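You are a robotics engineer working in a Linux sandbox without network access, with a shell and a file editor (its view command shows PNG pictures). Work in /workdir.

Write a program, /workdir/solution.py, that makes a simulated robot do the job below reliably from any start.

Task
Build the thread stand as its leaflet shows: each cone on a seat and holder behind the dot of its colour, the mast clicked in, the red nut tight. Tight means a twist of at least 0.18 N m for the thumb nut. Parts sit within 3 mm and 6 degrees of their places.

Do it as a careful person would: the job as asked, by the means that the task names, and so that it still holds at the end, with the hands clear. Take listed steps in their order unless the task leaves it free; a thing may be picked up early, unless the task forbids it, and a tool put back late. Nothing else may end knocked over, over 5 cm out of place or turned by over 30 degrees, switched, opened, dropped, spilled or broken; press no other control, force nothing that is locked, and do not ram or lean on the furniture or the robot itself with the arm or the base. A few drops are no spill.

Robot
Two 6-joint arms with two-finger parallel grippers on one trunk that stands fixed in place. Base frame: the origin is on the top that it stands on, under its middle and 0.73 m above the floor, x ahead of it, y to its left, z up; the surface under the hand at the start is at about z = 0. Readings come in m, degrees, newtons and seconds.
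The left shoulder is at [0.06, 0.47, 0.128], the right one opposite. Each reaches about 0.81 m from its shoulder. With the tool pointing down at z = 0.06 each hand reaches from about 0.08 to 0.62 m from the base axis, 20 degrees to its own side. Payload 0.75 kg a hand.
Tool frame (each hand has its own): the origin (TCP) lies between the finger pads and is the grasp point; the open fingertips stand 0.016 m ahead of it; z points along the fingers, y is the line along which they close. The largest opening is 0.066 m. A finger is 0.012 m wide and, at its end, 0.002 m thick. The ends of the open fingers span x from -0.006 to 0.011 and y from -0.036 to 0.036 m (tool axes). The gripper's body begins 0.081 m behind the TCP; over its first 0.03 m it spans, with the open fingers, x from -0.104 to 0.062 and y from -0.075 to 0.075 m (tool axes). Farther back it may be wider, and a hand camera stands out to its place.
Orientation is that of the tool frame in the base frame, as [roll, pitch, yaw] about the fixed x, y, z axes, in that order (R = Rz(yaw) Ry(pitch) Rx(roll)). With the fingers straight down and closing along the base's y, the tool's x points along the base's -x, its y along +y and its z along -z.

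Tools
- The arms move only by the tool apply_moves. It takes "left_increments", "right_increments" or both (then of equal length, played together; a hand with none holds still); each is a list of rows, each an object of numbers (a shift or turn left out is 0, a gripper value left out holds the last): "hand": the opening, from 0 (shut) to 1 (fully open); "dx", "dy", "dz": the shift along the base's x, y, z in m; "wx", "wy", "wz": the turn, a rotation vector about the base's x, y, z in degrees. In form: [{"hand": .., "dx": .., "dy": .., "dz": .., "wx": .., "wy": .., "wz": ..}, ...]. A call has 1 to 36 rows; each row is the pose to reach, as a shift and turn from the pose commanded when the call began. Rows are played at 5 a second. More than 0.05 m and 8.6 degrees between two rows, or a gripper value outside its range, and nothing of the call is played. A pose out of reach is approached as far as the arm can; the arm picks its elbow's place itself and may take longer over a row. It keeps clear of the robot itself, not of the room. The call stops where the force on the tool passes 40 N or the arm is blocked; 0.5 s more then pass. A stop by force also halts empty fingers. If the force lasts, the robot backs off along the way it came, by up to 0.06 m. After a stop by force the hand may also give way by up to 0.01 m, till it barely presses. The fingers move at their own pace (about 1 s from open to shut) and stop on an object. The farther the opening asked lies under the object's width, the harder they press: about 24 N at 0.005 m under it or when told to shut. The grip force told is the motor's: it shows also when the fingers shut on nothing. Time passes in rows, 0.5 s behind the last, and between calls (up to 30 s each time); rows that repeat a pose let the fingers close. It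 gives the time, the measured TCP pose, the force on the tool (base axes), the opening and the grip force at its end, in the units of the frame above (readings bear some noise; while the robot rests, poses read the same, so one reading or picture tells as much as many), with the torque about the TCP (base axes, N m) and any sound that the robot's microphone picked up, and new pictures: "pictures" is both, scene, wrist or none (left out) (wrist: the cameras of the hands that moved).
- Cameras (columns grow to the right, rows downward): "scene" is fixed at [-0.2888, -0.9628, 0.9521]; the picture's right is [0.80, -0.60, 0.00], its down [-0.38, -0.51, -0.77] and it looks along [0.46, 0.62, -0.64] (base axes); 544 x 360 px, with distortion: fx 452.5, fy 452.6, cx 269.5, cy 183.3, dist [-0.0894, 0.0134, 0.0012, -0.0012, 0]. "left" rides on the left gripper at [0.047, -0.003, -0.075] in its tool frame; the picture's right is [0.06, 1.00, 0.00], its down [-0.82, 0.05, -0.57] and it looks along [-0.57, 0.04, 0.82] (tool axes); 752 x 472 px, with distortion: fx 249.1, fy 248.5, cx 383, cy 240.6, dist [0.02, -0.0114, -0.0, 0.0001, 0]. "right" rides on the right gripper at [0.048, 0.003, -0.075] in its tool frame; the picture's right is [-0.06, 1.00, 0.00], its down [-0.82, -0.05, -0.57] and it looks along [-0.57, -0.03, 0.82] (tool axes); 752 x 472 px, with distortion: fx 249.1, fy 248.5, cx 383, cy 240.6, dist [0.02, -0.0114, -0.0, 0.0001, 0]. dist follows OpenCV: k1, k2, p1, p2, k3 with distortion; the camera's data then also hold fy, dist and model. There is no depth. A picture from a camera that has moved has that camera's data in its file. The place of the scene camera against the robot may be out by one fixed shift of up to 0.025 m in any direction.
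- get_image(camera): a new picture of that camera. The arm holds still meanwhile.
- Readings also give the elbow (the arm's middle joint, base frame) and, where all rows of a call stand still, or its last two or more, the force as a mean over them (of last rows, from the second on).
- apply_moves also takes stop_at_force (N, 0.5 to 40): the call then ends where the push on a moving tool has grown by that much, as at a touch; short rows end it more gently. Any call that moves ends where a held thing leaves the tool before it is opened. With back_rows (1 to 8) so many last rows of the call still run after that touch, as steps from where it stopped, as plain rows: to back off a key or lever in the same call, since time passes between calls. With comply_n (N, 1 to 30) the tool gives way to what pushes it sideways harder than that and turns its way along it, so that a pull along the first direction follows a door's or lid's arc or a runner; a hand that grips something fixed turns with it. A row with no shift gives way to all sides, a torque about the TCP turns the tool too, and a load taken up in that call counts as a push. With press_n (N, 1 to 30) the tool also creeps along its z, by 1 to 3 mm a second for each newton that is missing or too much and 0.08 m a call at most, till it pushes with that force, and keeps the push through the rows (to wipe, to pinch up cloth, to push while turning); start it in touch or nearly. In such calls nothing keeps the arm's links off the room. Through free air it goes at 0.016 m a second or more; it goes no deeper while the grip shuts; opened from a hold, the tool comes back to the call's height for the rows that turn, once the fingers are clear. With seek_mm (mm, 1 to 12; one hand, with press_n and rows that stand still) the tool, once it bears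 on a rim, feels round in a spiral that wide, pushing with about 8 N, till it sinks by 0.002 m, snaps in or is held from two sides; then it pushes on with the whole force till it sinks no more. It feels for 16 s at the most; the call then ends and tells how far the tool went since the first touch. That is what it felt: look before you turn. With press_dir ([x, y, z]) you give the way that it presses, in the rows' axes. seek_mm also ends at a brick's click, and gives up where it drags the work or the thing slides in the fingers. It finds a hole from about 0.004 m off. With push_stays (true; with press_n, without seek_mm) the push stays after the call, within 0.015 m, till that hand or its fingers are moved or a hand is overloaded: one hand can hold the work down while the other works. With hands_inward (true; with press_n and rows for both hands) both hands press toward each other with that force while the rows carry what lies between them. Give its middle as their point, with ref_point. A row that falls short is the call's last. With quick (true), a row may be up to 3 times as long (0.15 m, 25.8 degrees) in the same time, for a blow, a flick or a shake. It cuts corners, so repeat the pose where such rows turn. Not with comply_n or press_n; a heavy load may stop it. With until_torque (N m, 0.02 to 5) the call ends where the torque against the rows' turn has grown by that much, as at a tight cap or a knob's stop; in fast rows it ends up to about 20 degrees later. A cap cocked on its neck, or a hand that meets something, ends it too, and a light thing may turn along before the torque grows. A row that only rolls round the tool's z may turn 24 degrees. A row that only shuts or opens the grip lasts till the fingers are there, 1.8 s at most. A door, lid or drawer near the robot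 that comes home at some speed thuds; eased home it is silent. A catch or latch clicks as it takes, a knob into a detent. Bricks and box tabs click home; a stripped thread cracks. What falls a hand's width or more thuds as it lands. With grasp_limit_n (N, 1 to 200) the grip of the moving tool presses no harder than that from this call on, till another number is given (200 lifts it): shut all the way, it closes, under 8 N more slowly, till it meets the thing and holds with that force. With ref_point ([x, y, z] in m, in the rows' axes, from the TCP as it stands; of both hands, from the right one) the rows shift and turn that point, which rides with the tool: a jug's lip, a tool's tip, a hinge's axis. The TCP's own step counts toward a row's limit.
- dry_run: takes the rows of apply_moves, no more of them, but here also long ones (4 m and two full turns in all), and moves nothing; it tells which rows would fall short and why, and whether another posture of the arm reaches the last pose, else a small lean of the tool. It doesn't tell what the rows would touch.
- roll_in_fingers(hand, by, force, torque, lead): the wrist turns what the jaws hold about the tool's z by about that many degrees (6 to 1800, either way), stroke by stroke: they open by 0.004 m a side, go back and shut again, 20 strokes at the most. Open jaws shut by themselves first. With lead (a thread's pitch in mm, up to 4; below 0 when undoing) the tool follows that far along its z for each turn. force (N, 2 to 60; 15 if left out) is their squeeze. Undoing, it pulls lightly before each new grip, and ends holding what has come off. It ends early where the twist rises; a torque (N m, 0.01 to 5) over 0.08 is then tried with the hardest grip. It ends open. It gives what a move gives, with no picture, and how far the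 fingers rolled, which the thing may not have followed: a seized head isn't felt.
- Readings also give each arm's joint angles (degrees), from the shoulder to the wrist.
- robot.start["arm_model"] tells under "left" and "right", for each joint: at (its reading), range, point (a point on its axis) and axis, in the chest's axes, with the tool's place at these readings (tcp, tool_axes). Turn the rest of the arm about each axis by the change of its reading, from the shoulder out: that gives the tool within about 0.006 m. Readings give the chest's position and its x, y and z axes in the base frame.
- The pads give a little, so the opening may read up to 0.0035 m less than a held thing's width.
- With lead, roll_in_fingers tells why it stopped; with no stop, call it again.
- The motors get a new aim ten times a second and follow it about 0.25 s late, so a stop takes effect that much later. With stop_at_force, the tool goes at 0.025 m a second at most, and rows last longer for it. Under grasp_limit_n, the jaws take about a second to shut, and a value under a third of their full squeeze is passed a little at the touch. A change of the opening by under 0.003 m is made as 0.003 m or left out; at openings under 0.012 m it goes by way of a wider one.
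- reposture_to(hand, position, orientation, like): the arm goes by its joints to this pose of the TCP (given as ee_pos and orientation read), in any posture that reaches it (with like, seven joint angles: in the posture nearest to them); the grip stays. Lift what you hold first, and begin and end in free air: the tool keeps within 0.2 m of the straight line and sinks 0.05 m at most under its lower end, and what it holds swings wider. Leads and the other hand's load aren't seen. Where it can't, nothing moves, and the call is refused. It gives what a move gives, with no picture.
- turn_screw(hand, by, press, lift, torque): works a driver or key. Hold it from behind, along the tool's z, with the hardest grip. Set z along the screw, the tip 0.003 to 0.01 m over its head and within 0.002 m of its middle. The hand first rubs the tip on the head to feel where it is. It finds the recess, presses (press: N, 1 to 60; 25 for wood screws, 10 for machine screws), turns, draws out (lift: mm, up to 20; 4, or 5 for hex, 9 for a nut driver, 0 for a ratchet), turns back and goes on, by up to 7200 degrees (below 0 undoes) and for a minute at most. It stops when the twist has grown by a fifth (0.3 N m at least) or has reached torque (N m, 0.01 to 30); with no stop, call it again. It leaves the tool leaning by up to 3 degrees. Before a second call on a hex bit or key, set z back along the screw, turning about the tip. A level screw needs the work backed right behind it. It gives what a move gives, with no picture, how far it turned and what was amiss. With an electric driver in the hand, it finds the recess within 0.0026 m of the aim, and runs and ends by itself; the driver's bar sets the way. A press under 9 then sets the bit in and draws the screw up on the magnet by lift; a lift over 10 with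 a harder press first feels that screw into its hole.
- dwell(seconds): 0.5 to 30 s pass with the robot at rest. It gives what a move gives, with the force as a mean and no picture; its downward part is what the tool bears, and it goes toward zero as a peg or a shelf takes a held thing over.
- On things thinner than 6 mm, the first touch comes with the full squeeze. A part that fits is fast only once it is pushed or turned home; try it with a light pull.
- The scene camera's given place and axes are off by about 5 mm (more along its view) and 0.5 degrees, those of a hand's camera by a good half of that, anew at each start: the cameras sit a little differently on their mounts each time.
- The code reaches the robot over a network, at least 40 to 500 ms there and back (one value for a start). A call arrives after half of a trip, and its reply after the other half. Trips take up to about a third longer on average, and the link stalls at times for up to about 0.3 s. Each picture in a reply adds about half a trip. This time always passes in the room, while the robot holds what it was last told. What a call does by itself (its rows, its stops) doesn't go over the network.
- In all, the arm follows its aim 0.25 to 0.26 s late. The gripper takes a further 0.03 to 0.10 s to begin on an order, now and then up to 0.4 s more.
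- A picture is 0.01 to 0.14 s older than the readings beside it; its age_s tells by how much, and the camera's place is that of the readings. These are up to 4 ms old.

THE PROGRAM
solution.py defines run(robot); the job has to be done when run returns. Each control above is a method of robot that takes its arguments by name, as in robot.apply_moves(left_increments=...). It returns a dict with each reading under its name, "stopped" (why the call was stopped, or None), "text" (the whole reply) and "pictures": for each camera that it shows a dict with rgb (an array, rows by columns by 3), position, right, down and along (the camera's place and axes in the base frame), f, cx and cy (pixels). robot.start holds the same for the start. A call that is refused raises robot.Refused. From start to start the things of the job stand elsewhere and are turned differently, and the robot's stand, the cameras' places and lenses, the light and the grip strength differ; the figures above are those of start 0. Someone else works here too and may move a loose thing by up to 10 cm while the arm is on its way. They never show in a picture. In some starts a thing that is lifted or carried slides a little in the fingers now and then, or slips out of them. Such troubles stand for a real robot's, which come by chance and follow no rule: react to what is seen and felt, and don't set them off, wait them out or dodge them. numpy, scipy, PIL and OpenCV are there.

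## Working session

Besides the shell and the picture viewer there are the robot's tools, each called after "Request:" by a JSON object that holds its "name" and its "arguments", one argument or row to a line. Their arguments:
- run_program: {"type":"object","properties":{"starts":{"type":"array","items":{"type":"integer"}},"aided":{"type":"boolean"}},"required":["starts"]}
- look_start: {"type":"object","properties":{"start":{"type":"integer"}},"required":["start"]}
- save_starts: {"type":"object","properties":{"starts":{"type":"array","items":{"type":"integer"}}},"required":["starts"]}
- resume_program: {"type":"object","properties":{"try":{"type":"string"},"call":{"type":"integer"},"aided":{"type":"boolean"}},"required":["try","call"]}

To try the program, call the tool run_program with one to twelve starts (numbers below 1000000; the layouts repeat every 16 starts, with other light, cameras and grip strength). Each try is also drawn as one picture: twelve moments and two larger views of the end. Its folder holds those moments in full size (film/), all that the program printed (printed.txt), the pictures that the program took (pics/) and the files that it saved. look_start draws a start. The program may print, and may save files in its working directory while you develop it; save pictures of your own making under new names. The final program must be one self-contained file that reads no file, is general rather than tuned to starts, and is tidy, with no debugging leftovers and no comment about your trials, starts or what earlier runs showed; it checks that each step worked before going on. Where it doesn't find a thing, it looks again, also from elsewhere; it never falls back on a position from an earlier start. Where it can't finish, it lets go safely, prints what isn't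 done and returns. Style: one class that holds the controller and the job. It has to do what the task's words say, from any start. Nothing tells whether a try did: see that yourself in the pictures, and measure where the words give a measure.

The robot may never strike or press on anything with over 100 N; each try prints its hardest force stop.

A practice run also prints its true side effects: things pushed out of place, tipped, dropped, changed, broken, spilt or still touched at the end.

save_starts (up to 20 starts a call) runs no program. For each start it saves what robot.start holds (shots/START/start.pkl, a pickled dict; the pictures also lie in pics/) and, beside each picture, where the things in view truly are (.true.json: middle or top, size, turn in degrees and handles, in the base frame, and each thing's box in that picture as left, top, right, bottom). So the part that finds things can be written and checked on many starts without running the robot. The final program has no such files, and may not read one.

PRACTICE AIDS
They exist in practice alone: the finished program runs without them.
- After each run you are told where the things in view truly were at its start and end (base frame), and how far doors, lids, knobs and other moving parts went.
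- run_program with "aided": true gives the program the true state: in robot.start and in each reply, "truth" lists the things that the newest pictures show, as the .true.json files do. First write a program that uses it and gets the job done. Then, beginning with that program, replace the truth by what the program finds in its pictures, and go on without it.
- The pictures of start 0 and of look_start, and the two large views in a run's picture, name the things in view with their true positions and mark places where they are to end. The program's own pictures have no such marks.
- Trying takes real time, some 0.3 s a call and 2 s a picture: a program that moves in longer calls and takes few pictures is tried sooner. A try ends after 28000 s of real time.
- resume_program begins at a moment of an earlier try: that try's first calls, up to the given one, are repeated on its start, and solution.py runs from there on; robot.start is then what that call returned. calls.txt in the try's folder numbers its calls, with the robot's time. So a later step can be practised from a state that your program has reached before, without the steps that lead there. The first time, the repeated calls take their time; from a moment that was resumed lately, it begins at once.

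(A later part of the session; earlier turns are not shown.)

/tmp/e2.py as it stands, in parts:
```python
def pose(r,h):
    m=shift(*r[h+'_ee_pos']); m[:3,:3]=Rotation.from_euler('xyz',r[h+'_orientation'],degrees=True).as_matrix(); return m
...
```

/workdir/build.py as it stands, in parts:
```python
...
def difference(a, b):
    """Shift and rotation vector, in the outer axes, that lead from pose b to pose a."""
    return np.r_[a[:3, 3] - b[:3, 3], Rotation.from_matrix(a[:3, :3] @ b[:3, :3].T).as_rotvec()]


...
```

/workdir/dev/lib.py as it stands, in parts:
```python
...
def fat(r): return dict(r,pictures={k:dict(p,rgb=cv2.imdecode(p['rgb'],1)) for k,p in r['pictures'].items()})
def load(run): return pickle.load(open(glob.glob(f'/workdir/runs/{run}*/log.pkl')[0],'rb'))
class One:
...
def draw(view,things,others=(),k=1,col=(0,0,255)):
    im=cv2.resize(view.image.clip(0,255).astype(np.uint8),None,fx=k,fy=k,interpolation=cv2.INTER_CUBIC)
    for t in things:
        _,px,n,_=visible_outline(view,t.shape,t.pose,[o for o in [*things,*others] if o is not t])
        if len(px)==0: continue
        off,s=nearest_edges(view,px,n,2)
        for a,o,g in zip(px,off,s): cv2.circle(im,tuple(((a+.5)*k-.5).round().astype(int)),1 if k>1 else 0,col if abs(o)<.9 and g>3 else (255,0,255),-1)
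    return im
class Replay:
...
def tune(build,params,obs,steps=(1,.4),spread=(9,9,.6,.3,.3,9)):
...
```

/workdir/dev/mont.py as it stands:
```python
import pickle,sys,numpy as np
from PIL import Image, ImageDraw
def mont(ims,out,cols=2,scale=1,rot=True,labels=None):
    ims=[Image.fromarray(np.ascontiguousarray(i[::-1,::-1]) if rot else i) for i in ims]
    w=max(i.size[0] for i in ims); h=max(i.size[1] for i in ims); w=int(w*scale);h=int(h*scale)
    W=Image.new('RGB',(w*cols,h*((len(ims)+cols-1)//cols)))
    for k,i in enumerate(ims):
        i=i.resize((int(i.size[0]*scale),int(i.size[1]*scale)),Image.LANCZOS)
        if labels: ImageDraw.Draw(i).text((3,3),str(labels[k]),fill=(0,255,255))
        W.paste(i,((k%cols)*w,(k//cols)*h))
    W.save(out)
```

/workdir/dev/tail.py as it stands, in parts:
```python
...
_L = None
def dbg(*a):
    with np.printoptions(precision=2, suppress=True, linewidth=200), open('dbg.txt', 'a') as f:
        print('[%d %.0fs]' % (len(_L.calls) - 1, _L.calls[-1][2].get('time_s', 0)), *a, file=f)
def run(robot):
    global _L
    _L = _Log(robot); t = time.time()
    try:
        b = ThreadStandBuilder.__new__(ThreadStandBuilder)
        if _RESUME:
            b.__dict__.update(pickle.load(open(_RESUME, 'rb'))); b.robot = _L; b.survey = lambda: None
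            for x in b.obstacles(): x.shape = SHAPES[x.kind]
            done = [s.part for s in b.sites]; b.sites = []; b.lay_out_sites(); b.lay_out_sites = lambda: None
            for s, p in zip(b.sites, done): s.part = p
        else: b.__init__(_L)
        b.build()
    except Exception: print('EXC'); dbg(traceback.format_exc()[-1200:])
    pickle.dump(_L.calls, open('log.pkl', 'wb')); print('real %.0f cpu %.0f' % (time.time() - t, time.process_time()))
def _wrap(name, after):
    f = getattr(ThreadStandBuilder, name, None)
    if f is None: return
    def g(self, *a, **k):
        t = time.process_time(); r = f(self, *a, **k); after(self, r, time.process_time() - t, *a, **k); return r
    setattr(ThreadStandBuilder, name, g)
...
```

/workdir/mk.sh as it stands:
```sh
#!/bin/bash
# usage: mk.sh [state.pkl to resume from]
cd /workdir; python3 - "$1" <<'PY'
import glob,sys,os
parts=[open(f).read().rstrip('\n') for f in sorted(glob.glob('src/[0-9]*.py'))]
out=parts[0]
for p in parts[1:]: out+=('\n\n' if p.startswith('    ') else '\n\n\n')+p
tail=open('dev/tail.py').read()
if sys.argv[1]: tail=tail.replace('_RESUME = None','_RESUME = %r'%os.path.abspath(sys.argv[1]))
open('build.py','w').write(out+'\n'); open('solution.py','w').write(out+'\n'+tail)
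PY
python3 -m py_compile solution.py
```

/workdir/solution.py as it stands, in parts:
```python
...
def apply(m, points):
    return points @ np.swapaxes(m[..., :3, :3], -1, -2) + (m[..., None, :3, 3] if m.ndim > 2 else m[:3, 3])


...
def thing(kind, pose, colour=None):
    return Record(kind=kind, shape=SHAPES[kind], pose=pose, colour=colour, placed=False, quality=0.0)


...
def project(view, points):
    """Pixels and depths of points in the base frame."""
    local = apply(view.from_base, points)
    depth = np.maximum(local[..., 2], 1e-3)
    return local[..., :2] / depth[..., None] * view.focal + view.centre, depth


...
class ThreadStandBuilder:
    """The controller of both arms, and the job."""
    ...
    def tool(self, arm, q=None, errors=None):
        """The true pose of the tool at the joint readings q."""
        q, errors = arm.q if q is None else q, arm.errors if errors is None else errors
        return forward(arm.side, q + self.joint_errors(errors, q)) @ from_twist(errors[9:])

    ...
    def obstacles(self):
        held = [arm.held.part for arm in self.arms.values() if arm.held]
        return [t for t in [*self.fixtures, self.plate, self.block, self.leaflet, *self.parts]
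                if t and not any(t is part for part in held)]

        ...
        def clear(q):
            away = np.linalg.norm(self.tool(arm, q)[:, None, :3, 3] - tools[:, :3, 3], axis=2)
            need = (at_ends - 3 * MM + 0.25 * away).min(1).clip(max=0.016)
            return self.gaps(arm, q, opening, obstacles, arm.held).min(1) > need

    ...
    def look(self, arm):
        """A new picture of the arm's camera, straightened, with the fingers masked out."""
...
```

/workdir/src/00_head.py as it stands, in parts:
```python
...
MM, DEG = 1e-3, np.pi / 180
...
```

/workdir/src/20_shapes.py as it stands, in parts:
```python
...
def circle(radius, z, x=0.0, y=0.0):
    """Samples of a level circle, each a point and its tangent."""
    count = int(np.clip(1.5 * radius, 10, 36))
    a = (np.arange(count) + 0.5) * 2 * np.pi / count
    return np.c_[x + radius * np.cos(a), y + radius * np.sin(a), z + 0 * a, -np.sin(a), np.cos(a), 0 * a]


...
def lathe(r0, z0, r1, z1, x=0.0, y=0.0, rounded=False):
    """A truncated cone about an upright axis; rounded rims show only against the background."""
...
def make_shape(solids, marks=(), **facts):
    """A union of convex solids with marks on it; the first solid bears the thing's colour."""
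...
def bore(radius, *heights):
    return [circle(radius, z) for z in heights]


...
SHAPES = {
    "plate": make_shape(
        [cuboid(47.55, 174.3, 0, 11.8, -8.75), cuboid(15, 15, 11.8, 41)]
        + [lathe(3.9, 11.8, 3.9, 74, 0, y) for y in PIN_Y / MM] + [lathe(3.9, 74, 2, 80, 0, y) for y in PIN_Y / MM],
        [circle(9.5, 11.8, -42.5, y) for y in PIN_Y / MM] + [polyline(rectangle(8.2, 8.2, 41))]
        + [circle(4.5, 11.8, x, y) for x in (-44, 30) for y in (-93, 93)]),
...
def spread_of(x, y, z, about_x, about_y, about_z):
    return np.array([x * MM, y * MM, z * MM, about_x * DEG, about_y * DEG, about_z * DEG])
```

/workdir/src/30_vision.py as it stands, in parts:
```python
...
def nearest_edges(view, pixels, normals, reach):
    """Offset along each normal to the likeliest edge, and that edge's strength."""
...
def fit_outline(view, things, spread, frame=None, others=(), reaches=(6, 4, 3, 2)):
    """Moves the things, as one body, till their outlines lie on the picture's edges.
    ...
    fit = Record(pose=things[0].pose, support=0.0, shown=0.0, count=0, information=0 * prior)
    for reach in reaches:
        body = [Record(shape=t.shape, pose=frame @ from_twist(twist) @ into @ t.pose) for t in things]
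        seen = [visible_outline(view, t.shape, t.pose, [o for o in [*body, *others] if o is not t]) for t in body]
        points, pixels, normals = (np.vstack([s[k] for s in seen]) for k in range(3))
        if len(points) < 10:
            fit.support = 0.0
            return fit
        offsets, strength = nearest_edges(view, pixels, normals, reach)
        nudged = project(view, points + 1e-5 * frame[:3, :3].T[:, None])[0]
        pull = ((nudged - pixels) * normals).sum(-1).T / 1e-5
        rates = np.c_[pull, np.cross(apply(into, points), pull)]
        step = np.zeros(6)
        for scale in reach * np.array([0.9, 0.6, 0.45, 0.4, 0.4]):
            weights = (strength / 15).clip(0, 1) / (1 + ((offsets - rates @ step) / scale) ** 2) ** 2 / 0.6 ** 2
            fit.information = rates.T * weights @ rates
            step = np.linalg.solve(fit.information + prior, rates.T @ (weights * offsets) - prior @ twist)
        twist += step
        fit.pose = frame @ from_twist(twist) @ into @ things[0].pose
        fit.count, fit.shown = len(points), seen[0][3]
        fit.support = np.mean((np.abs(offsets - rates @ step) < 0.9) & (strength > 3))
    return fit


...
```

```bash
cd /workdir; head -c 6500 runs/011_start3/dbg.txt; echo; echo ....; tail -n 22 runs/011_start0/dbg.txt
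```

```text
[17 35s] survey 9.3s [ 407.22 -384.6 ] [111.  75.] [-0. -0. -0. -0.  0. -0.  0. -0.  0.] [-0.    0.4  -0.77 -1.89  2.03  2.59  0.01 -0.02  0.05]
[17 35s] PLAN seat [343.87 -28.19] right 0 3.83 seat
[19 46s] locate seat 0.77 [ 1.11 -2.01 -0.39  0.14 -0.15  0.09]
[21 48s] locate seat 0.8 [-0.06  0.03 -0.14  0.11 -0.14  0.04]
[24 52s] at grasp [ 0.21  0.46 -1.67 -0.02 -0.13 -0.33]
[25 53s] width 52.2 [ 0.12  0.46 -1.37  0.03 -0.22 -0.32]
[27 55s] in hand 0.7 53 [ 1.23  0.32  1.05 -0.01 -5.45  0.01]
[29 60s] in hand 0.74 53 [ 0.1  -0.1   0.53  0.13 -0.94  0.03]
[29 60s] plate [ 0.6   0.15 -0.25]
[29 60s] align [ 2.44 -0.    1.66 -0.62  0.69 -0.01]
[31 62s] in hand 0.72 53 [-0.21  0.15 -0.25  0.14  0.94  0.03]
[31 62s] plate [ 0.51  0.18 -0.82]
[31 62s] align [-1.72 -0.7  -3.2   0.5  -0.5  -0.  ]
[33 64s] in hand 0.75 53 [-0.   -0.1   0.01 -0.08 -0.01 -0.02]
[33 64s] plate [ 0.68  0.17 -0.13]
[33 64s] align [ 1.17  1.03  2.54  0.19 -0.26  0.  ]
[35 66s] in hand 0.74 53 [-0.71  0.06 -0.48 -0.21  2.41 -0.04]
[35 66s] plate [ 0.48  0.25 -0.17]
[35 66s] align [-0.59 -0.36 -2.49  1.25 -1.77 -0.01]
[38 68s] mouth [-0.22  0.04  0.34  0.08 -0.15  0.07]
[39 70s] lowered [-0.24 -0.14  0.24  0.24 -0.28 -0.03] [2.2, 1.3, 5.3]
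[40 73s] lowered [-0.17 -0.64  0.52  0.21 -0.06 -0.07] [1.2, 1.4, 4.9]
[43 76s] plate [ 0.79  0.21 -0.36]
[43 76s] placed 0.85 [-0.11 -0.03 -0.09  1.45 -1.65 -0.01]
[43 76s] PLAN seat [440.73 -62.39] right 10 4.18 seat
[45 79s] locate seat 0.48 [-1.76 -0.79  3.98  0.01 -0.59  0.09]
[45 79s] redetect 0.76 [ 1.3   0.02 -0.15  0.12 -0.05  0.02]
[47 82s] locate seat 0.6 [ 0.21 -0.19 -0.45  0.23  0.04  0.04]
[49 84s] at grasp [-0.1  -0.45 -0.79  0.03  0.01  0.05]
[50 86s] width 54.699999999999996 [ 0.09 -0.86 -1.29  0.05  0.14 -0.33]
[52 88s] in hand 0.65 57 [ 0.1  -0.69  0.32  0.34 -0.8  -0.11]
[54 94s] in hand 0.52 56 [ 3.2  -0.02  2.64  0.14 -9.7  -0.01]
[54 94s] plate [ 0.58 -0.08  0.32]
[54 94s] align [ 1.67 -1.43  2.52 -9.61  1.21 -0.44]
[56 96s] in hand 0.46 56 [ 0.59 -0.1  -1.02 -0.57 -2.83 -0.08]
[56 96s] plate [ 0.27 -0.11  0.06]
[56 96s] align [-1.44 -0.47 -2.82 -3.37  0.03 -0.06]
[58 98s] in hand 0.43 56 [ 0.07  0.03 -0.19 -0.06 -0.08 -0.01]
[58 98s] plate [ 0.29 -0.32  0.33]
[58 98s] align [-0.69 -0.43 -0.56 -0.16 -0.14  0.  ]
[61 101s] mouth [ 0.47  0.72  0.33  0.13 -0.16  0.06]
[62 103s] lowered [-0.43 -0.45  0.55  0.18 -0.04  0.04] [0.9, 0.9, 8.1]
[63 106s] lowered [-0.33 -0.8   1.84 -0.08 -0.46 -0.07] [0.9, -0.3, 9.1]
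[66 109s] plate [ 0.31 -0.35  0.08]
[66 109s] placed 0.89 [ 0.31  0.08 -0.14  1.77 -0.74  0.  ]
[66 109s] PLAN seat [ 327.62 -145.87] right 0 4.23 seat
[68 113s] locate seat 0.82 [ 0.37  0.23 -0.12  0.31 -0.07  0.15]
[70 115s] locate seat 0.85 [ 0.09  0.08 -0.38  0.23 -0.05  0.11]
[72 118s] at grasp [ 0.24  0.43 -0.2   0.21 -0.15  0.02]
[73 119s] width 52.5 [ 0.14  0.33 -0.4   0.21 -0.15  0.02]
[75 121s] in hand 0.72 53 [ 1.71  0.16  1.23  0.5  -5.46  0.1 ]
[77 128s] in hand 0.74 53 [-0.93  0.01 -0.27  0.05  2.58  0.01]
[77 128s] plate [ 0.48  0.37 -0.09]
[77 128s] align [ 1.99  1.04 -0.   -1.94 -1.34 -0.03]
[79 130s] in hand 0.77 53 [-0.13  0.01 -0.07 -0.08  0.38 -0.01]
[79 130s] plate [ 0.49  0.06 -0.  ]
[79 130s] align [ 0.34 -0.14 -0.18 -0.38  0.04 -0.  ]
[80 131s] mouth [ 0.28  0.16  0.15  0.02 -0.19  0.04]
[81 133s] lowered [ 0.1   0.14 -0.5  -0.03  0.1   0.25] [1.1, -1.2, 5.8]
[82 135s] lowered [-0.34  0.45  0.11  0.04  0.17  0.23] [2.2, 0.1, 8.7]
[85 138s] plate [ 0.53  0.15 -0.04]
[85 138s] placed 0.74 [-0.53  0.3  -0.28 -1.24  0.17  0.  ]
[85 138s] PLAN seat [ 423.23 -150.69] right 0 4.04 seat
[87 144s] locate seat 0.86 [ 0.87 -0.4   0.12  0.42 -0.22  0.01]
[89 147s] locate seat 0.84 [ 0.38  0.12 -0.73  0.16 -0.16 -0.07]
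[91 149s] at grasp [-0.69  0.42 -0.53 -0.09  0.15  0.28]
[92 150s] width 52.5 [-0.49  0.43 -1.02 -0.13  0.05  0.28]
[94 153s] in hand 0.74 53 [ 1.23  0.59  1.33  0.13 -5.24  0.03]
[96 160s] in hand 0.75 53 [-0.31 -0.1   0.05 -0.18  0.78 -0.04]
[96 160s] plate [-0.42  0.06 -0.48]
[96 160s] align [ 1.09  0.51 -0.45 -0.45 -0.2  -0.  ]
[97 161s] mouth [ 0.12 -0.03 -0.71  0.12  0.07  0.07]
[98 163s] lowered [-0.14  0.21  0.24  0.08  0.12 -0.03] [0.9, -0.7, 5.7]
[99 165s] lowered [-0.08  0.81  0.98  0.2   0.16  0.35] [0.3, -0.5, 9.3]
[102 168s] plate [-0.59  0.16 -0.49]
[102 168s] placed 0.74 [ 0.02  0.84  0.36 -0.78 -0.15 -0.01]
[102 168s] PLAN holder [264.06 -71.49] right 0 0.12 holder
[104 175s] locate holder 0.61 [ 0.62 -0.54  3.12  0.73 -0.51 -0.3 ]
[106 177s] locate holder 0.63 [ 0.1  -0.02 -0.6   0.26 -0.28 -0.26]
[109 181s] at grasp [-0.76 -1.43 -2.48 -0.56  0.09 -0.07]
[110 182s] width 29.4 [-0.86 -1.63 -2.38 -0.56  0.09 -0.07]
[112 184s] in hand 0.74 39 [-2.64 -0.52  6.18 -0.53  3.62  0.07]
[114 189s] in hand 0.72 39 [ 0.11  0.1  -0.48  0.05  0.14 -0.01]
[114 189s] plate [-0.05 -0.06 -0.06]
[114 189s] align [ 0.39  0.81 -0.89  0.07 -0.28 -0.  ]
[115 190s] mouth [ 0.17 -0.51  0.85  0.12  0.05  0.05]
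[116 192s] lowered [ 0.14  0.33  0.78  0.18 -0.15  0.25] [2.5, 0.8, 6.0]
[117 194s] lowered [ 0.78  0.41  1.02  0.1  -0.23 -0.13] [2.9, -0.6, 6.3]
[120 197s] plate [ 0.13 -0.07 -0.2 ]
[120 197s] placed 0.64 [-0.92 -0.6   4.95  0.82 -1.88 -0.01]
[120 197s] PLAN holder [ 200.68 -183.03] right 0 0.22 holder
[122 201s] locate holder 0.62 [ 0.73  1.16  1.84  0.64 -0.19  0.22]
[124 203s] locate holder 0.59 [ 0.01 -0.35  0.79  0.37 -0.33 -0.23]
[126 206s] at grasp [ 0.48 -0.31  0.27  0.04  0.    0.09]
[127 207s] width 29.8 [ 0.38 -0.2  -0.63 -0.05  0.04  0.09]
[129 210s] in hand 0.76 41 [-2.69 -0.93  6.11 -0.69  3.14  0.08]
[131 215s] in hand 0.71 42 [ 0.01 -0.02 -0.04 -0.01  0.22  0.  ]
[131 215s] plate [ 0.42 -0.08 -0.26]
[131 215s] align [ 1.25 -0.17  0.21  0.13 -0.09  0.  ]
[134 218s] mouth [-1.61 -0.86 -2.12 -0.16  0.23 -0.14]
[135 219s] lowered [ 0.55  0.18  0.28  0.02  0.08 -0.06] [0.0, 1.9, 5.7]
[136 221s] lowered [0.6  0.65 1.87 0.23 0.1  0.18] [0.4, 1.5, 5.7]
[139 225s] plate [ 0.29 -0.2   0.17]
[139 225s] placed 0.66 [-0.16 -0.5   5.39  2.24 -0.53  0.02]
[139 225s] PLAN holder [ 230.02 -254.06] right 0 0.22 holder
[141 229s] locate holder 0.61 [ 0.86  0.66  1.73  0.67 -0.4   0.17]
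[143 231s] locate holder 0.62 [-0.09  0.13  0.02  0.24 -0.28 -0.17]
[145 234s] at grasp [ 0.49 -0.43  0.55 -0.1   0.12  0.02]
[146 235s] width 29.8 [ 0.47 -0.5  -0.67  0.02 -0.07  0.03]
[148 237s] in hand 0.74 39 [-2.42 -1.11  4.7  -0.44  3.    0.07]
[150 242s] in hand 0.73 41 [-0.32 -0.12  0.88 -0.2   0.44  0.02]
[150 242s] plate [-0.02  0.4
....
[104 186s] locate seat 0.88 [-0.4  -0.96 -0.86  0.33 -0.33 -0.04]
[106 188s] locate seat 0.87 [-0.04  0.14 -0.43 -0.05 -0.2  -0.14]
[108 190s] at grasp [ 0.14  0.12 -0.51  0.11  0.09  0.07]
[109 192s] width 53.900000000000006 [ 0.15 -0.06 -0.79  0.03  0.04  0.05]
[111 194s] in hand 0.79 58 [-0.06 -0.06  0.02  0.3  -0.16 -0.11]
[111 194s] SETBACK no way to the site
[111 194s] Traceback (most recent call last):
  File "solution.py", line 1269, in run
    b.build()
    ~~~~~~~^^
  File "solution.py", line 1231, in build
    self.install(site)
    ~~~~~~~~~~~~^^^^^^
  File "solution.py", line 1283, in _install
    pickle.dump({k: v for k, v in s.__dict__.items() if k != 'robot' and not callable(v)}, open('state_%d.pkl' % (len(_L.calls) - 1), 'wb')); return _inst(s, site)
                                                                                                                                                     ~~~~~^^^^^^^^^
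  File "solution.py", line 1200, in install
    home = self.align(arm, plan.site)
  File "solution.py", line 1156, in align
    raise Setback("no way to the site")
<run_path>.Setback: no way to the site
```

```bash
cd /workdir; cat >> dev/tail.py <<'E'
_LOOKS = {}
def _rec(s, v, t, arm):
    _LOOKS[len(_L.calls) - 1] = dict(side=arm.side, mount=arm.mount, errors=arm.errors, held=arm.held and (arm.held.part.kind, arm.held.pose, arm.held.part.colour),
        things=[(t.kind, t.pose, t.colour, t.placed) for t in s.obstacles()])
_wrap('look', _rec)
E
sed -i "s/pickle.dump(_L.calls, open('log.pkl', 'wb'));/pickle.dump(_L.calls, open('log.pkl', 'wb')); pickle.dump(_LOOKS, open('looks.pkl', 'wb'));/" dev/tail.py; ./mk.sh
cat >> dev/lib.py <<'E'
class Run:
    "a logged run: view(i) gives the view of call i with the world as the program then had it"
    def __init__(s,run):
        s.dir=glob.glob(f'/workdir/runs/{run}*')[0]; s.calls=load(run); s.looks=pickle.load(open(s.dir+'/looks.pkl','rb'))
        st=s.calls[0][2]
        if len(st['pictures'])<2: st=dict(st,pictures={**load('011_start3')[0][2]['pictures'],**st['pictures']})
        s.rb=One(fat(st)); s.b=ThreadStandBuilder(s.rb)
    def view(s,i):
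        L=s.looks[i]; b=s.b; arm=b.arms[L['side']]; arm.mount,arm.errors=L['mount'],L['errors']; arm.finger_views=[0]*9
        s.rb.reply=fat(s.calls[i][2]); T=[]
        if 'lens' in L: arm.focal,arm.centre=L['lens'][:2]; K=np.array([[arm.focal[0],0,arm.centre[0]],[0,arm.focal[1],arm.centre[1]],[0,0,1]]); arm.straighten=cv2.initUndistortRectifyMap(K,np.array(s.rb.reply['pictures'][L['side']]['dist'],float),None,K,(752,472),cv2.CV_32FC2)[0]
        for k,p,c,pl in L['things']: T.append(thing(k,p,c)); T[-1].placed=pl
        one=lambda k:next((t for t in T if t.kind==k),None)
        b.plate,b.leaflet,b.block=one('plate'),one('leaflet'),one('block'); b.parts=[t for t in T if t.colour]; b.fixtures=[t for t in T if not t.colour and t.kind not in('plate','leaflet','block')]
        for a in b.arms.values(): a.held=None
        v=b.look(arm); v.i=i
        if L['held']: arm.held=Record(part=thing(L['held'][0],v.tool@L['held'][1],L['held'][2]),pose=L['held'][1])
        v.held=arm.held; v.things=T
        return v
def nearest(v,kind):
    return min((t for t in v.things if t.kind==kind),key=lambda t:np.linalg.norm((t.pose-v.tool)[:2,3]))
def zoom(view,things,others=(),k=2,size=(250,236),at=None):
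    im=draw(view,things,others,k); c=project(view,apply(things[0].pose,things[0].shape.middle if at is None else np.array(at)))[0]
    r,cc=int(np.clip(c[1]-size[1]/2,0,472-size[1])),int(np.clip(c[0]-size[0]/2,0,752-size[0]))
    return im[r*k:(r+size[1])*k,cc*k:(cc+size[0])*k]
E
sed -i "s/errors=arm.errors, held/errors=arm.errors, lens=(arm.focal, arm.centre), held/" dev/tail.py; ./mk.sh
cat > dev/replay.py <<'E'
from lib import *
import solution as S, shutil
for run in sys.argv[1:]:
    d=glob.glob(f'/workdir/runs/{run}*')[0]; os.makedirs('/tmp/rp',exist_ok=True); os.chdir('/tmp/rp'); S._LOOKS.clear()
    open('dbg.txt','w'); S.run(Replay(load(run))); shutil.copy('looks.pkl',d)
E
cd dev; python3 replay.py 011_start3 011_start0; cat > t1.py <<'E'
from lib import *
R=Run('011_start3'); ims=[]
for i in (21,27,56,106,112,120):
    v=R.view(i); t=v.held.part if v.held else nearest(v,'seat' if i<100 else 'holder')
    if i==120: t=nearest(v,'holder')
    ims.append(zoom(v,[t]))
mont(ims,'/tmp/a.png',cols=3)
E
python3 t1.py
```

```text
real 27 cpu 25
EXC
real 15 cpu 40
```

View /tmp/a.png

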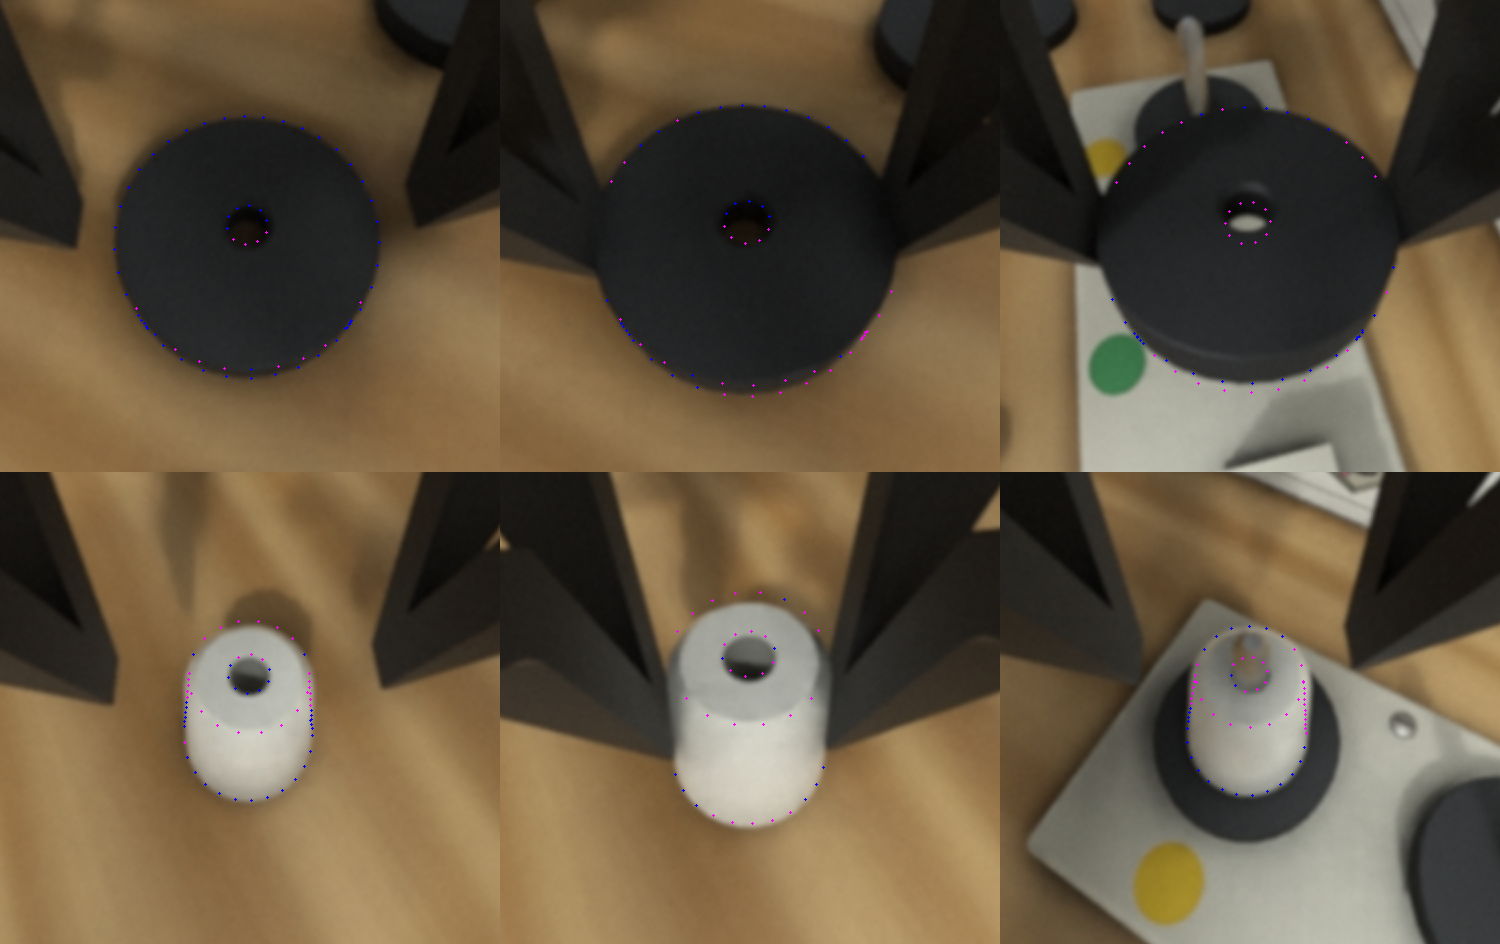

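```bash
cd /workdir; grep -A60 -m1 "PLAN cone" runs/011_start3/dbg.txt | head -36; cd dev; cat > t1.py <<'E'
from lib import *
R=Run('011_start3'); ims=[]
I=[i for i in R.looks if i>170][:6]; print(I)
for i in I:
    v=R.view(i); t=v.held.part if v.held else nearest(v,'cone')
    ims.append(draw(v,[t]))
mont(ims,'/tmp/a.png',cols=2)
E
python3 t1.py
```

```text
[173 277s] PLAN cone [ 269.4 -720.5] right 0 0.0 cone
[175 281s] locate cone 0.71 [-0.08  1.3   2.06  0.24  0.13  0.11]
[177 283s] locate cone 0.76 [-0.43  0.2  -0.17 -0.08  0.03  0.01]
[179 286s] at grasp [-0.81 -0.42 -0.62 -0.01  0.01 -0.1 ]
[180 288s] width 44.5 [-0.81 -0.22 -0.82  0.    0.01  0.2 ]
[182 290s] in hand 0.7 111 [ 0.09 -1.01  0.17 -0.52 -0.27  0.01]
[184 297s] in hand 0.79 111 [-0.07 -0.04  0.18  0.03  0.18 -0.  ]
[184 297s] plate [ 0.18 -0.3   0.63]
[184 297s] align [-0.99  0.57  0.1   0.58  0.3   0.  ]
[186 299s] mouth [ 0.08  0.19  1.78  0.18  0.07 -0.03]
[187 302s] lowered [-0.43 -0.4  -0.35  0.2   0.09 -0.01] [1.1, 0.7, 4.4]
[188 304s] lowered [-0.7  -0.32  0.23  0.25 -0.02  0.04] [3.7, 2.5, 8.6]
[191 307s] plate [ 0.58 -0.19  0.67]
[191 307s] placed 0.85 [-0.5   0.16  0.7  -0.21 -0.21 -0.  ]
[191 307s] PLAN cone [ 543.42 -616.59] right 0 0.0 cone
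[193 313s] locate cone 0.86 [-3.08  1.14  0.39  0.4   0.27  0.1 ]
[195 315s] locate cone 0.85 [-0.15 -0.13  0.16 -0.08  0.04  0.06]
[197 318s] at grasp [ 0.16 -0.18  0.36 -0.09 -0.09 -0.07]
[198 320s] width 44.5 [-0.04  0.52 -0.16  0.1  -0.15 -0.06]
[200 322s] in hand 0.85 111 [ 0.4   0.76 -0.41  0.31 -0.42  0.  ]
[202 328s] in hand 0.75 111 [-0.13 -0.06  0.33 -0.    0.19  0.  ]
[202 328s] plate [ 0.1  -0.03 -0.38]
[202 328s] align [ 0.85  0.66 -0.02  0.1  -0.24 -0.  ]
[203 330s] mouth [-0.09 -0.38  0.89 -0.09  0.24  0.04]
[204 332s] lowered [-0.07  0.73 -0.36 -0.02  0.16  0.16] [-0.1, -0.4, 3.2]
[205 334s] lowered [ 0.88  1.1   0.36  0.26 -0.39  0.23] [3.4, 2.0, 11.9]
[208 337s] plate [ 0.29 -0.15 -0.21]
[208 337s] placed 0.84 [-1.06  0.11 -0.71 -0.89  1.46  0.  ]
[208 337s] PLAN cone [ 276.94 -579.52] right -12 0.09 cone
[210 342s] locate cone 0.75 [-0.1   0.49  1.99  0.42  0.3   0.26]
[212 344s] locate cone 0.73 [-0.16  0.04 -0.02 -0.06  0.16  0.1 ]
[214 347s] at grasp [-0.37  0.23  0.29 -0.09  0.11 -0.01]
[215 348s] width 45.400000000000006 [-0.36  0.12 -0.3  -0.14  0.24  0.01]
[217 350s] in hand 0.84 121 [-0.07 -0.14  0.42  0.2  -0.06  0.09]
[219 355s] in hand 0.78 121 [-0.02 -0.03  0.07 -0.04  0.   -0.02]
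[219 355s] plate [-0.21  0.14 -0.54]
[173, 175, 177, 182, 184, 191]
```

View /tmp/a.png

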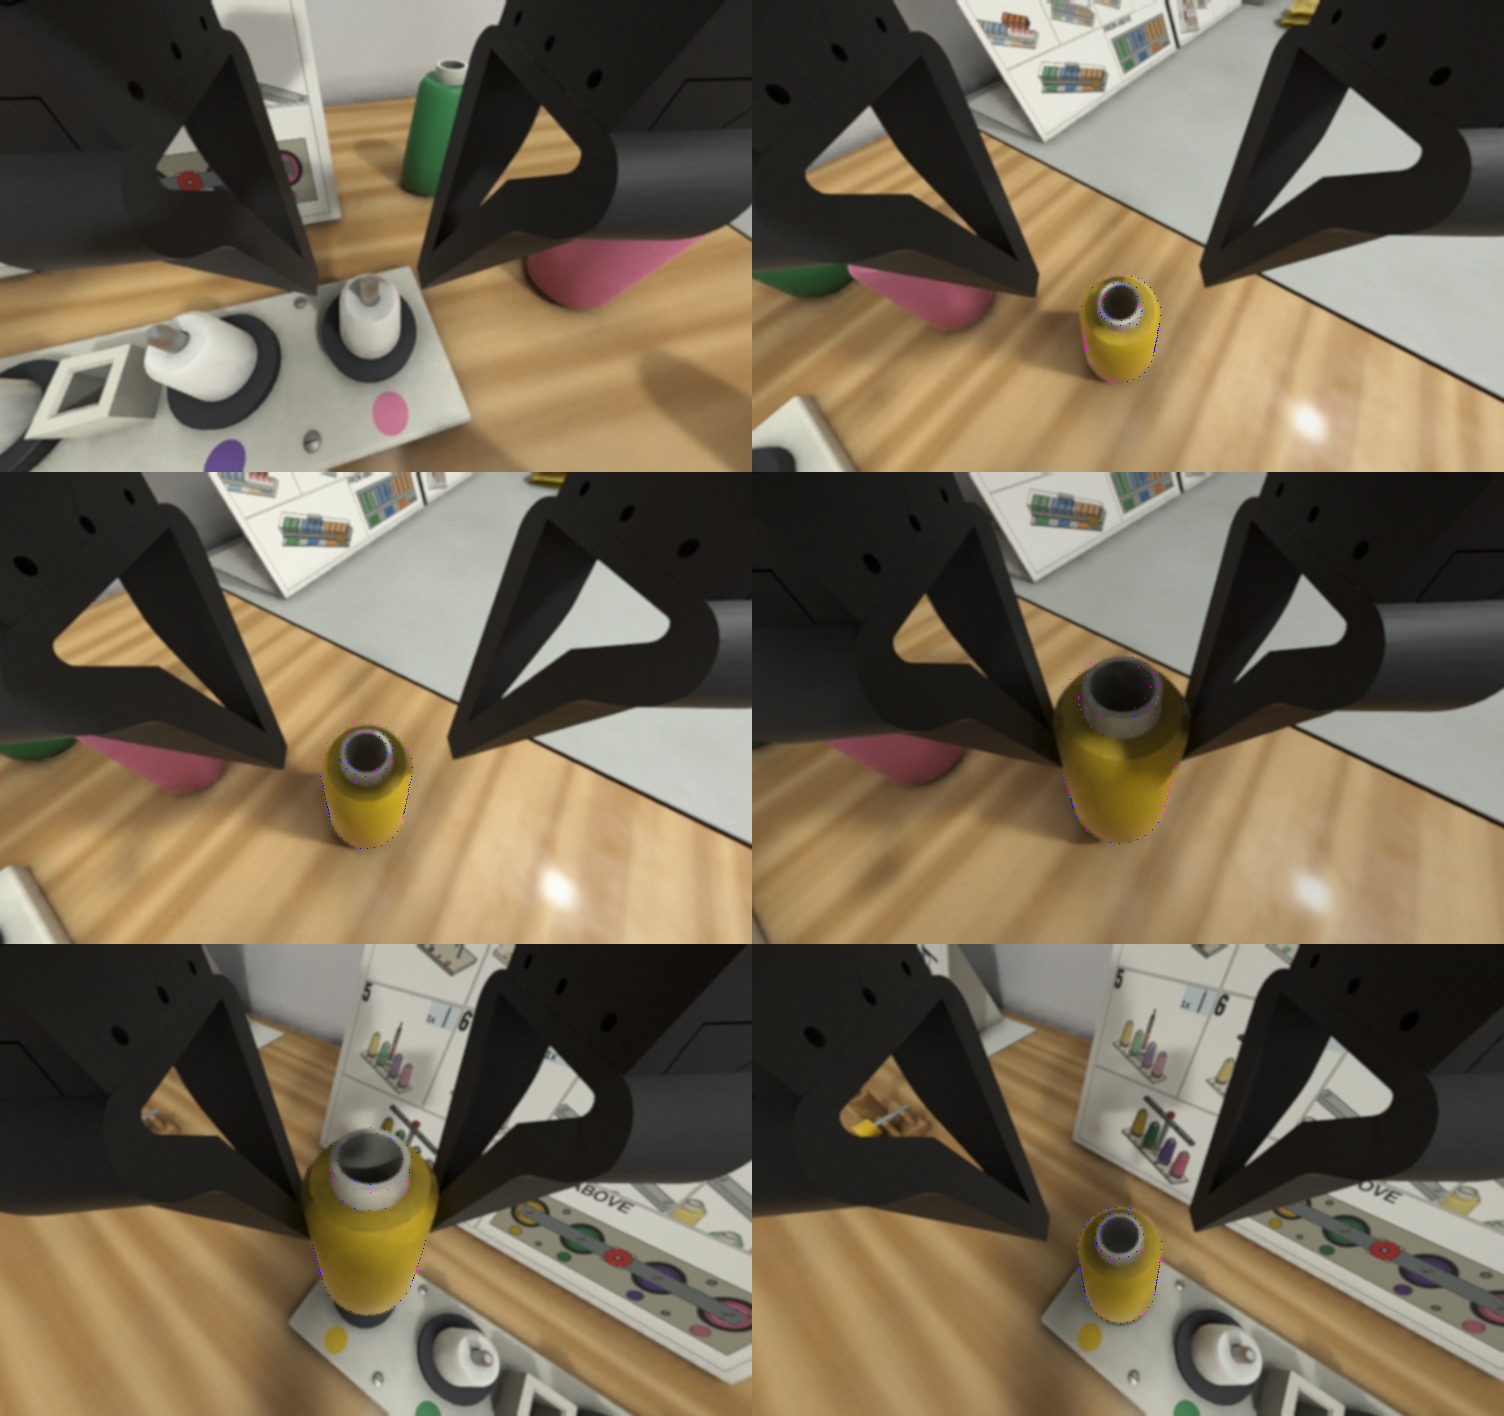

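```bash
cd /workdir; python3 - <<'E'
s=open('src/30_vision.py').read()
s=s.replace("""        offsets, strength = nearest_edges(view, pixels, normals, reach)
        nudged""","""        offsets, strength = nearest_edges(view, pixels, normals, reach)
        blur = np.hypot(0.6, 0.2 * MM * view.focal[0] / project(view, points)[1])
        nudged""")
s=s.replace("** 2) ** 2 / 0.6 ** 2","** 2) ** 2 / blur ** 2")
s=s.replace("rates @ step) < 0.9)","rates @ step) < 1.4 * blur)")
open('src/30_vision.py','w').write(s)
E
./mk.sh; cd dev; cat > t1.py <<'E'
from lib import *
obs={'seat':[],'holder':[]}
for run in ('011_start3','011_start0'):
    R=Run(run); L=open(R.dir+'/dbg.txt').read().split('\n')
    for k,l in enumerate(L):
        w=l.split()
        if len(w)>3 and w[2]=='locate' and w[3] in obs:
            v=R.view(int(w[0][1:])); t=nearest(v,w[3]); p=t.pose.copy(); p[:3,:3]=np.eye(3); p[2,3]=0
            f=fit_outline(v,[Record(shape=t.shape,pose=p)],spread_of(9,9,.3,.1,.1,1),None,(),(12,8,5,3)); obs[w[3]].append((v,f.pose))
        if len(w)>3 and w[2]=='placed' and run=='011_start3':
            v=R.view(int(w[0][1:])); t=max((t for t in v.things if t.colour and np.linalg.norm((t.pose-v.tool)[:2,3])<.035),key=lambda t:t.pose[2,3]+t.shape.height)
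            if t.kind=='holder': obs[t.kind].append((v,t.pose))
print({k:len(v) for k,v in obs.items()})
ph=tune(lambda p:make_shape([lathe(p['r0'],p['z0'],p['r1'],p['z1'],rounded=True),lathe(p['r1'],p['z1'],p['r2'],p['z2'],rounded=True)],bore(p['h'],p['z2'])+[circle(p['r2'],p['z2'])]),dict(r0=17.7,z0=0,r1=14,z1=33,r2=11,z2=41,h=4.3),obs['holder'],steps=(1,.4,.2,.1),spread=(5,5,.6,.2,.2,1))
ps=tune(lambda p:make_shape([lathe(p['r0'],p['z0'],p['r1'],p['z1'],rounded=True)],bore(p['h'],p['z1'])),dict(r0=27.7,z0=0,r1=27.7,z1=11,h=4.3),obs['seat'],steps=(.4,.2,.1),spread=(5,5,.6,.2,.2,1))
E
python3 t1.py
```

```text
{'seat': 16, 'holder': 12}
0.688 {'r0': 17.7, 'z0': 1, 'r1': 15, 'z1': 33, 'r2': 14, 'z2': 39, 'h': 3.3}
0.74 {'r0': 17.3, 'z0': 1, 'r1': 14.6, 'z1': 33.8, 'r2': 14, 'z2': 39, 'h': 3.3}
0.749 {'r0': 17.3, 'z0': 1.8, 'r1': 14.6, 'z1': 33.8, 'r2': 14, 'z2': 39.2, 'h': 3.5}
0.75 {'r0': 17.3, 'z0': 1.9, 'r1': 14.6, 'z1': 33.9, 'r2': 14, 'z2': 39.2, 'h': 3.4}
0.751 {'r0': 27.3, 'z0': 1.2, 'r1': 27.7, 'z1': 11, 'h': 4.3}
0.769 {'r0': 27.5, 'z0': 1.2, 'r1': 27.7, 'z1': 11, 'h': 4.3}
0.769 {'r0': 27.5, 'z0': 1.2, 'r1': 27.7, 'z1': 11, 'h': 4.3}
```

```bash
cd /workdir/dev; cat > t2.py <<'E'
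from lib import *
R=Run('011_start3'); ims=[]
p=dict(r0=17.3,z0=1.9,r1=14.6,z1=33.9,r2=14,z2=39.2,h=3.4)
sh=make_shape([lathe(p['r0'],p['z0'],p['r1'],p['z1']),lathe(p['r1'],p['z1'],p['r2'],p['z2'])],bore(p['h'],p['z2']))
for i,k in ((173,1),(106,0),(112,0)):
    v=R.view(i); t=v.held.part if v.held else sorted((t for t in v.things if t.kind=='holder'),key=lambda t:np.linalg.norm((t.pose-v.tool)[:2,3]))[k]
    t=Record(shape=sh,pose=t.pose); t.pose=fit_outline(v,[t],spread_of(5,5,.6,.2,.2,1),None,(),(6,4,3)).pose
    ims.append(zoom(v,[t],k=4,size=(120,135)))
    im=cv2.resize(v.image.clip(0,255).astype(np.uint8),None,fx=4,fy=4,interpolation=cv2.INTER_CUBIC); c=project(v,apply(t.pose,sh.middle))[0]; r,cc=int(np.clip(c[1]-67,0,337)),int(c[0]-60)
    ims.append(im[r*4:(r+135)*4,cc*4:(cc+120)*4])
mont(ims[::2]+ims[1::2],'/tmp/a.png',cols=3)
E
python3 t2.py
```

```text
(no output)
```

View /tmp/a.png

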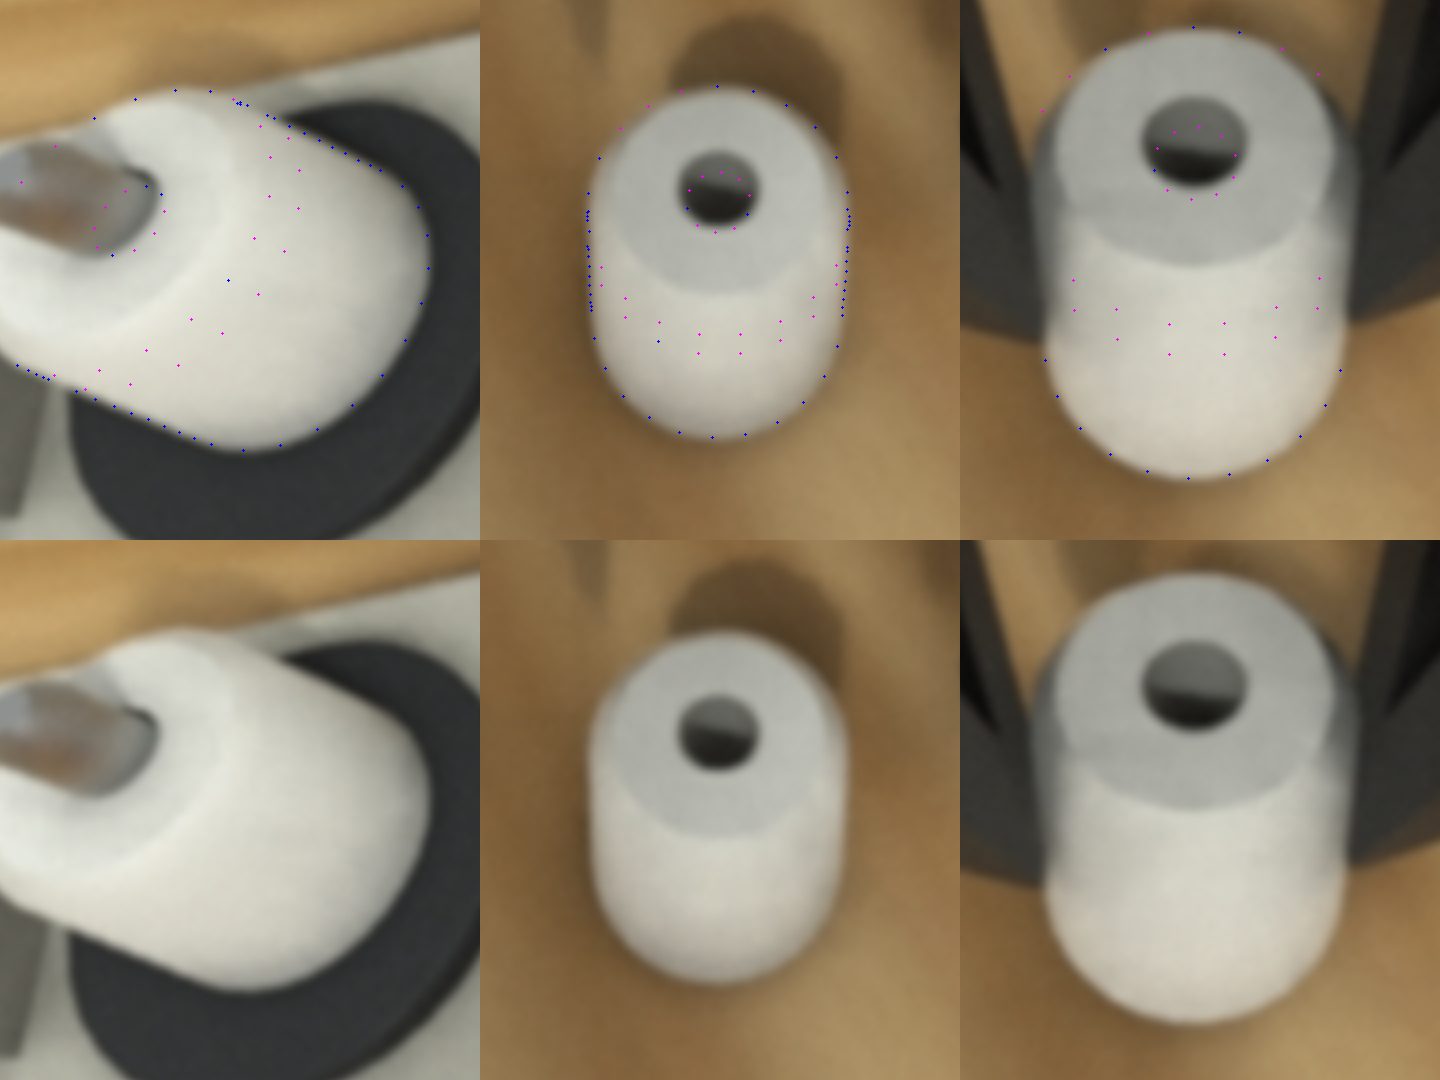

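```bash
cd /workdir/dev; python3 - <<'E'
s=open('t1.py').read()
s=s[:s.index("ph=tune")]
s=s.replace("obs={","mk=lambda p:make_shape([lathe(p['r0'],p['z0'],p['r1'],p['z1'],rounded=True),lathe(p['r1'],p['z1'],p['r2'],41,rounded=True)],bore(p['h'],41)+[circle(p['r2'],41)])\nP=dict(r0=17.3,z0=1.5,r1=14.6,z1=34,r2=11,h=4.3); SHAPES['holder']=mk(P)\nobs={")
s+="""ph=tune(mk,P,obs['holder'],steps=(.6,.3,.1),spread=(5,5,.6,.2,.2,1))
R=Run('011_start3'); ims=[]; sh=mk(ph)
for i,k in ((173,1),(106,0),(112,0)):
    v=R.view(i); t=v.held.part if v.held else sorted((t for t in v.things if t.kind=='holder'),key=lambda t:np.linalg.norm((t.pose-v.tool)[:2,3]))[k]
    t=Record(shape=sh,pose=t.pose); f=fit_outline(v,[t],spread_of(5,5,3,1,1,1),None,(),(8,6,4,3)); print(f.support,difference(f.pose,t.pose)*1000); t.pose=f.pose
    ims.append(zoom(v,[t],k=3,size=(120,135)))
mont(ims,'/tmp/a.png',cols=3)
"""
open('t2.py','w').write(s)
E
python3 t2.py
```

```text
{'seat': 16, 'holder': 12}
0.629 {'r0': 17.3, 'z0': 1.5, 'r1': 14.6, 'z1': 34, 'r2': 11, 'h': 4.3}
0.647 {'r0': 17.3, 'z0': 1.5, 'r1': 14.6, 'z1': 34.3, 'r2': 11.3, 'h': 4.3}
0.657 {'r0': 17.4, 'z0': 1.0, 'r1': 14.7, 'z1': 34.4, 'r2': 11.3, 'h': 4.3}
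0.6385542168674698 [ -0.48  -1.13   2.46 -32.36  22.56   0.06]
0.8111111111111111 [  0.07  -0.08  -1.87 -12.73   8.24   0.02]
0.9090909090909091 [ -0.33  -0.75  -1.52 -16.76  10.88   0.  ]
```

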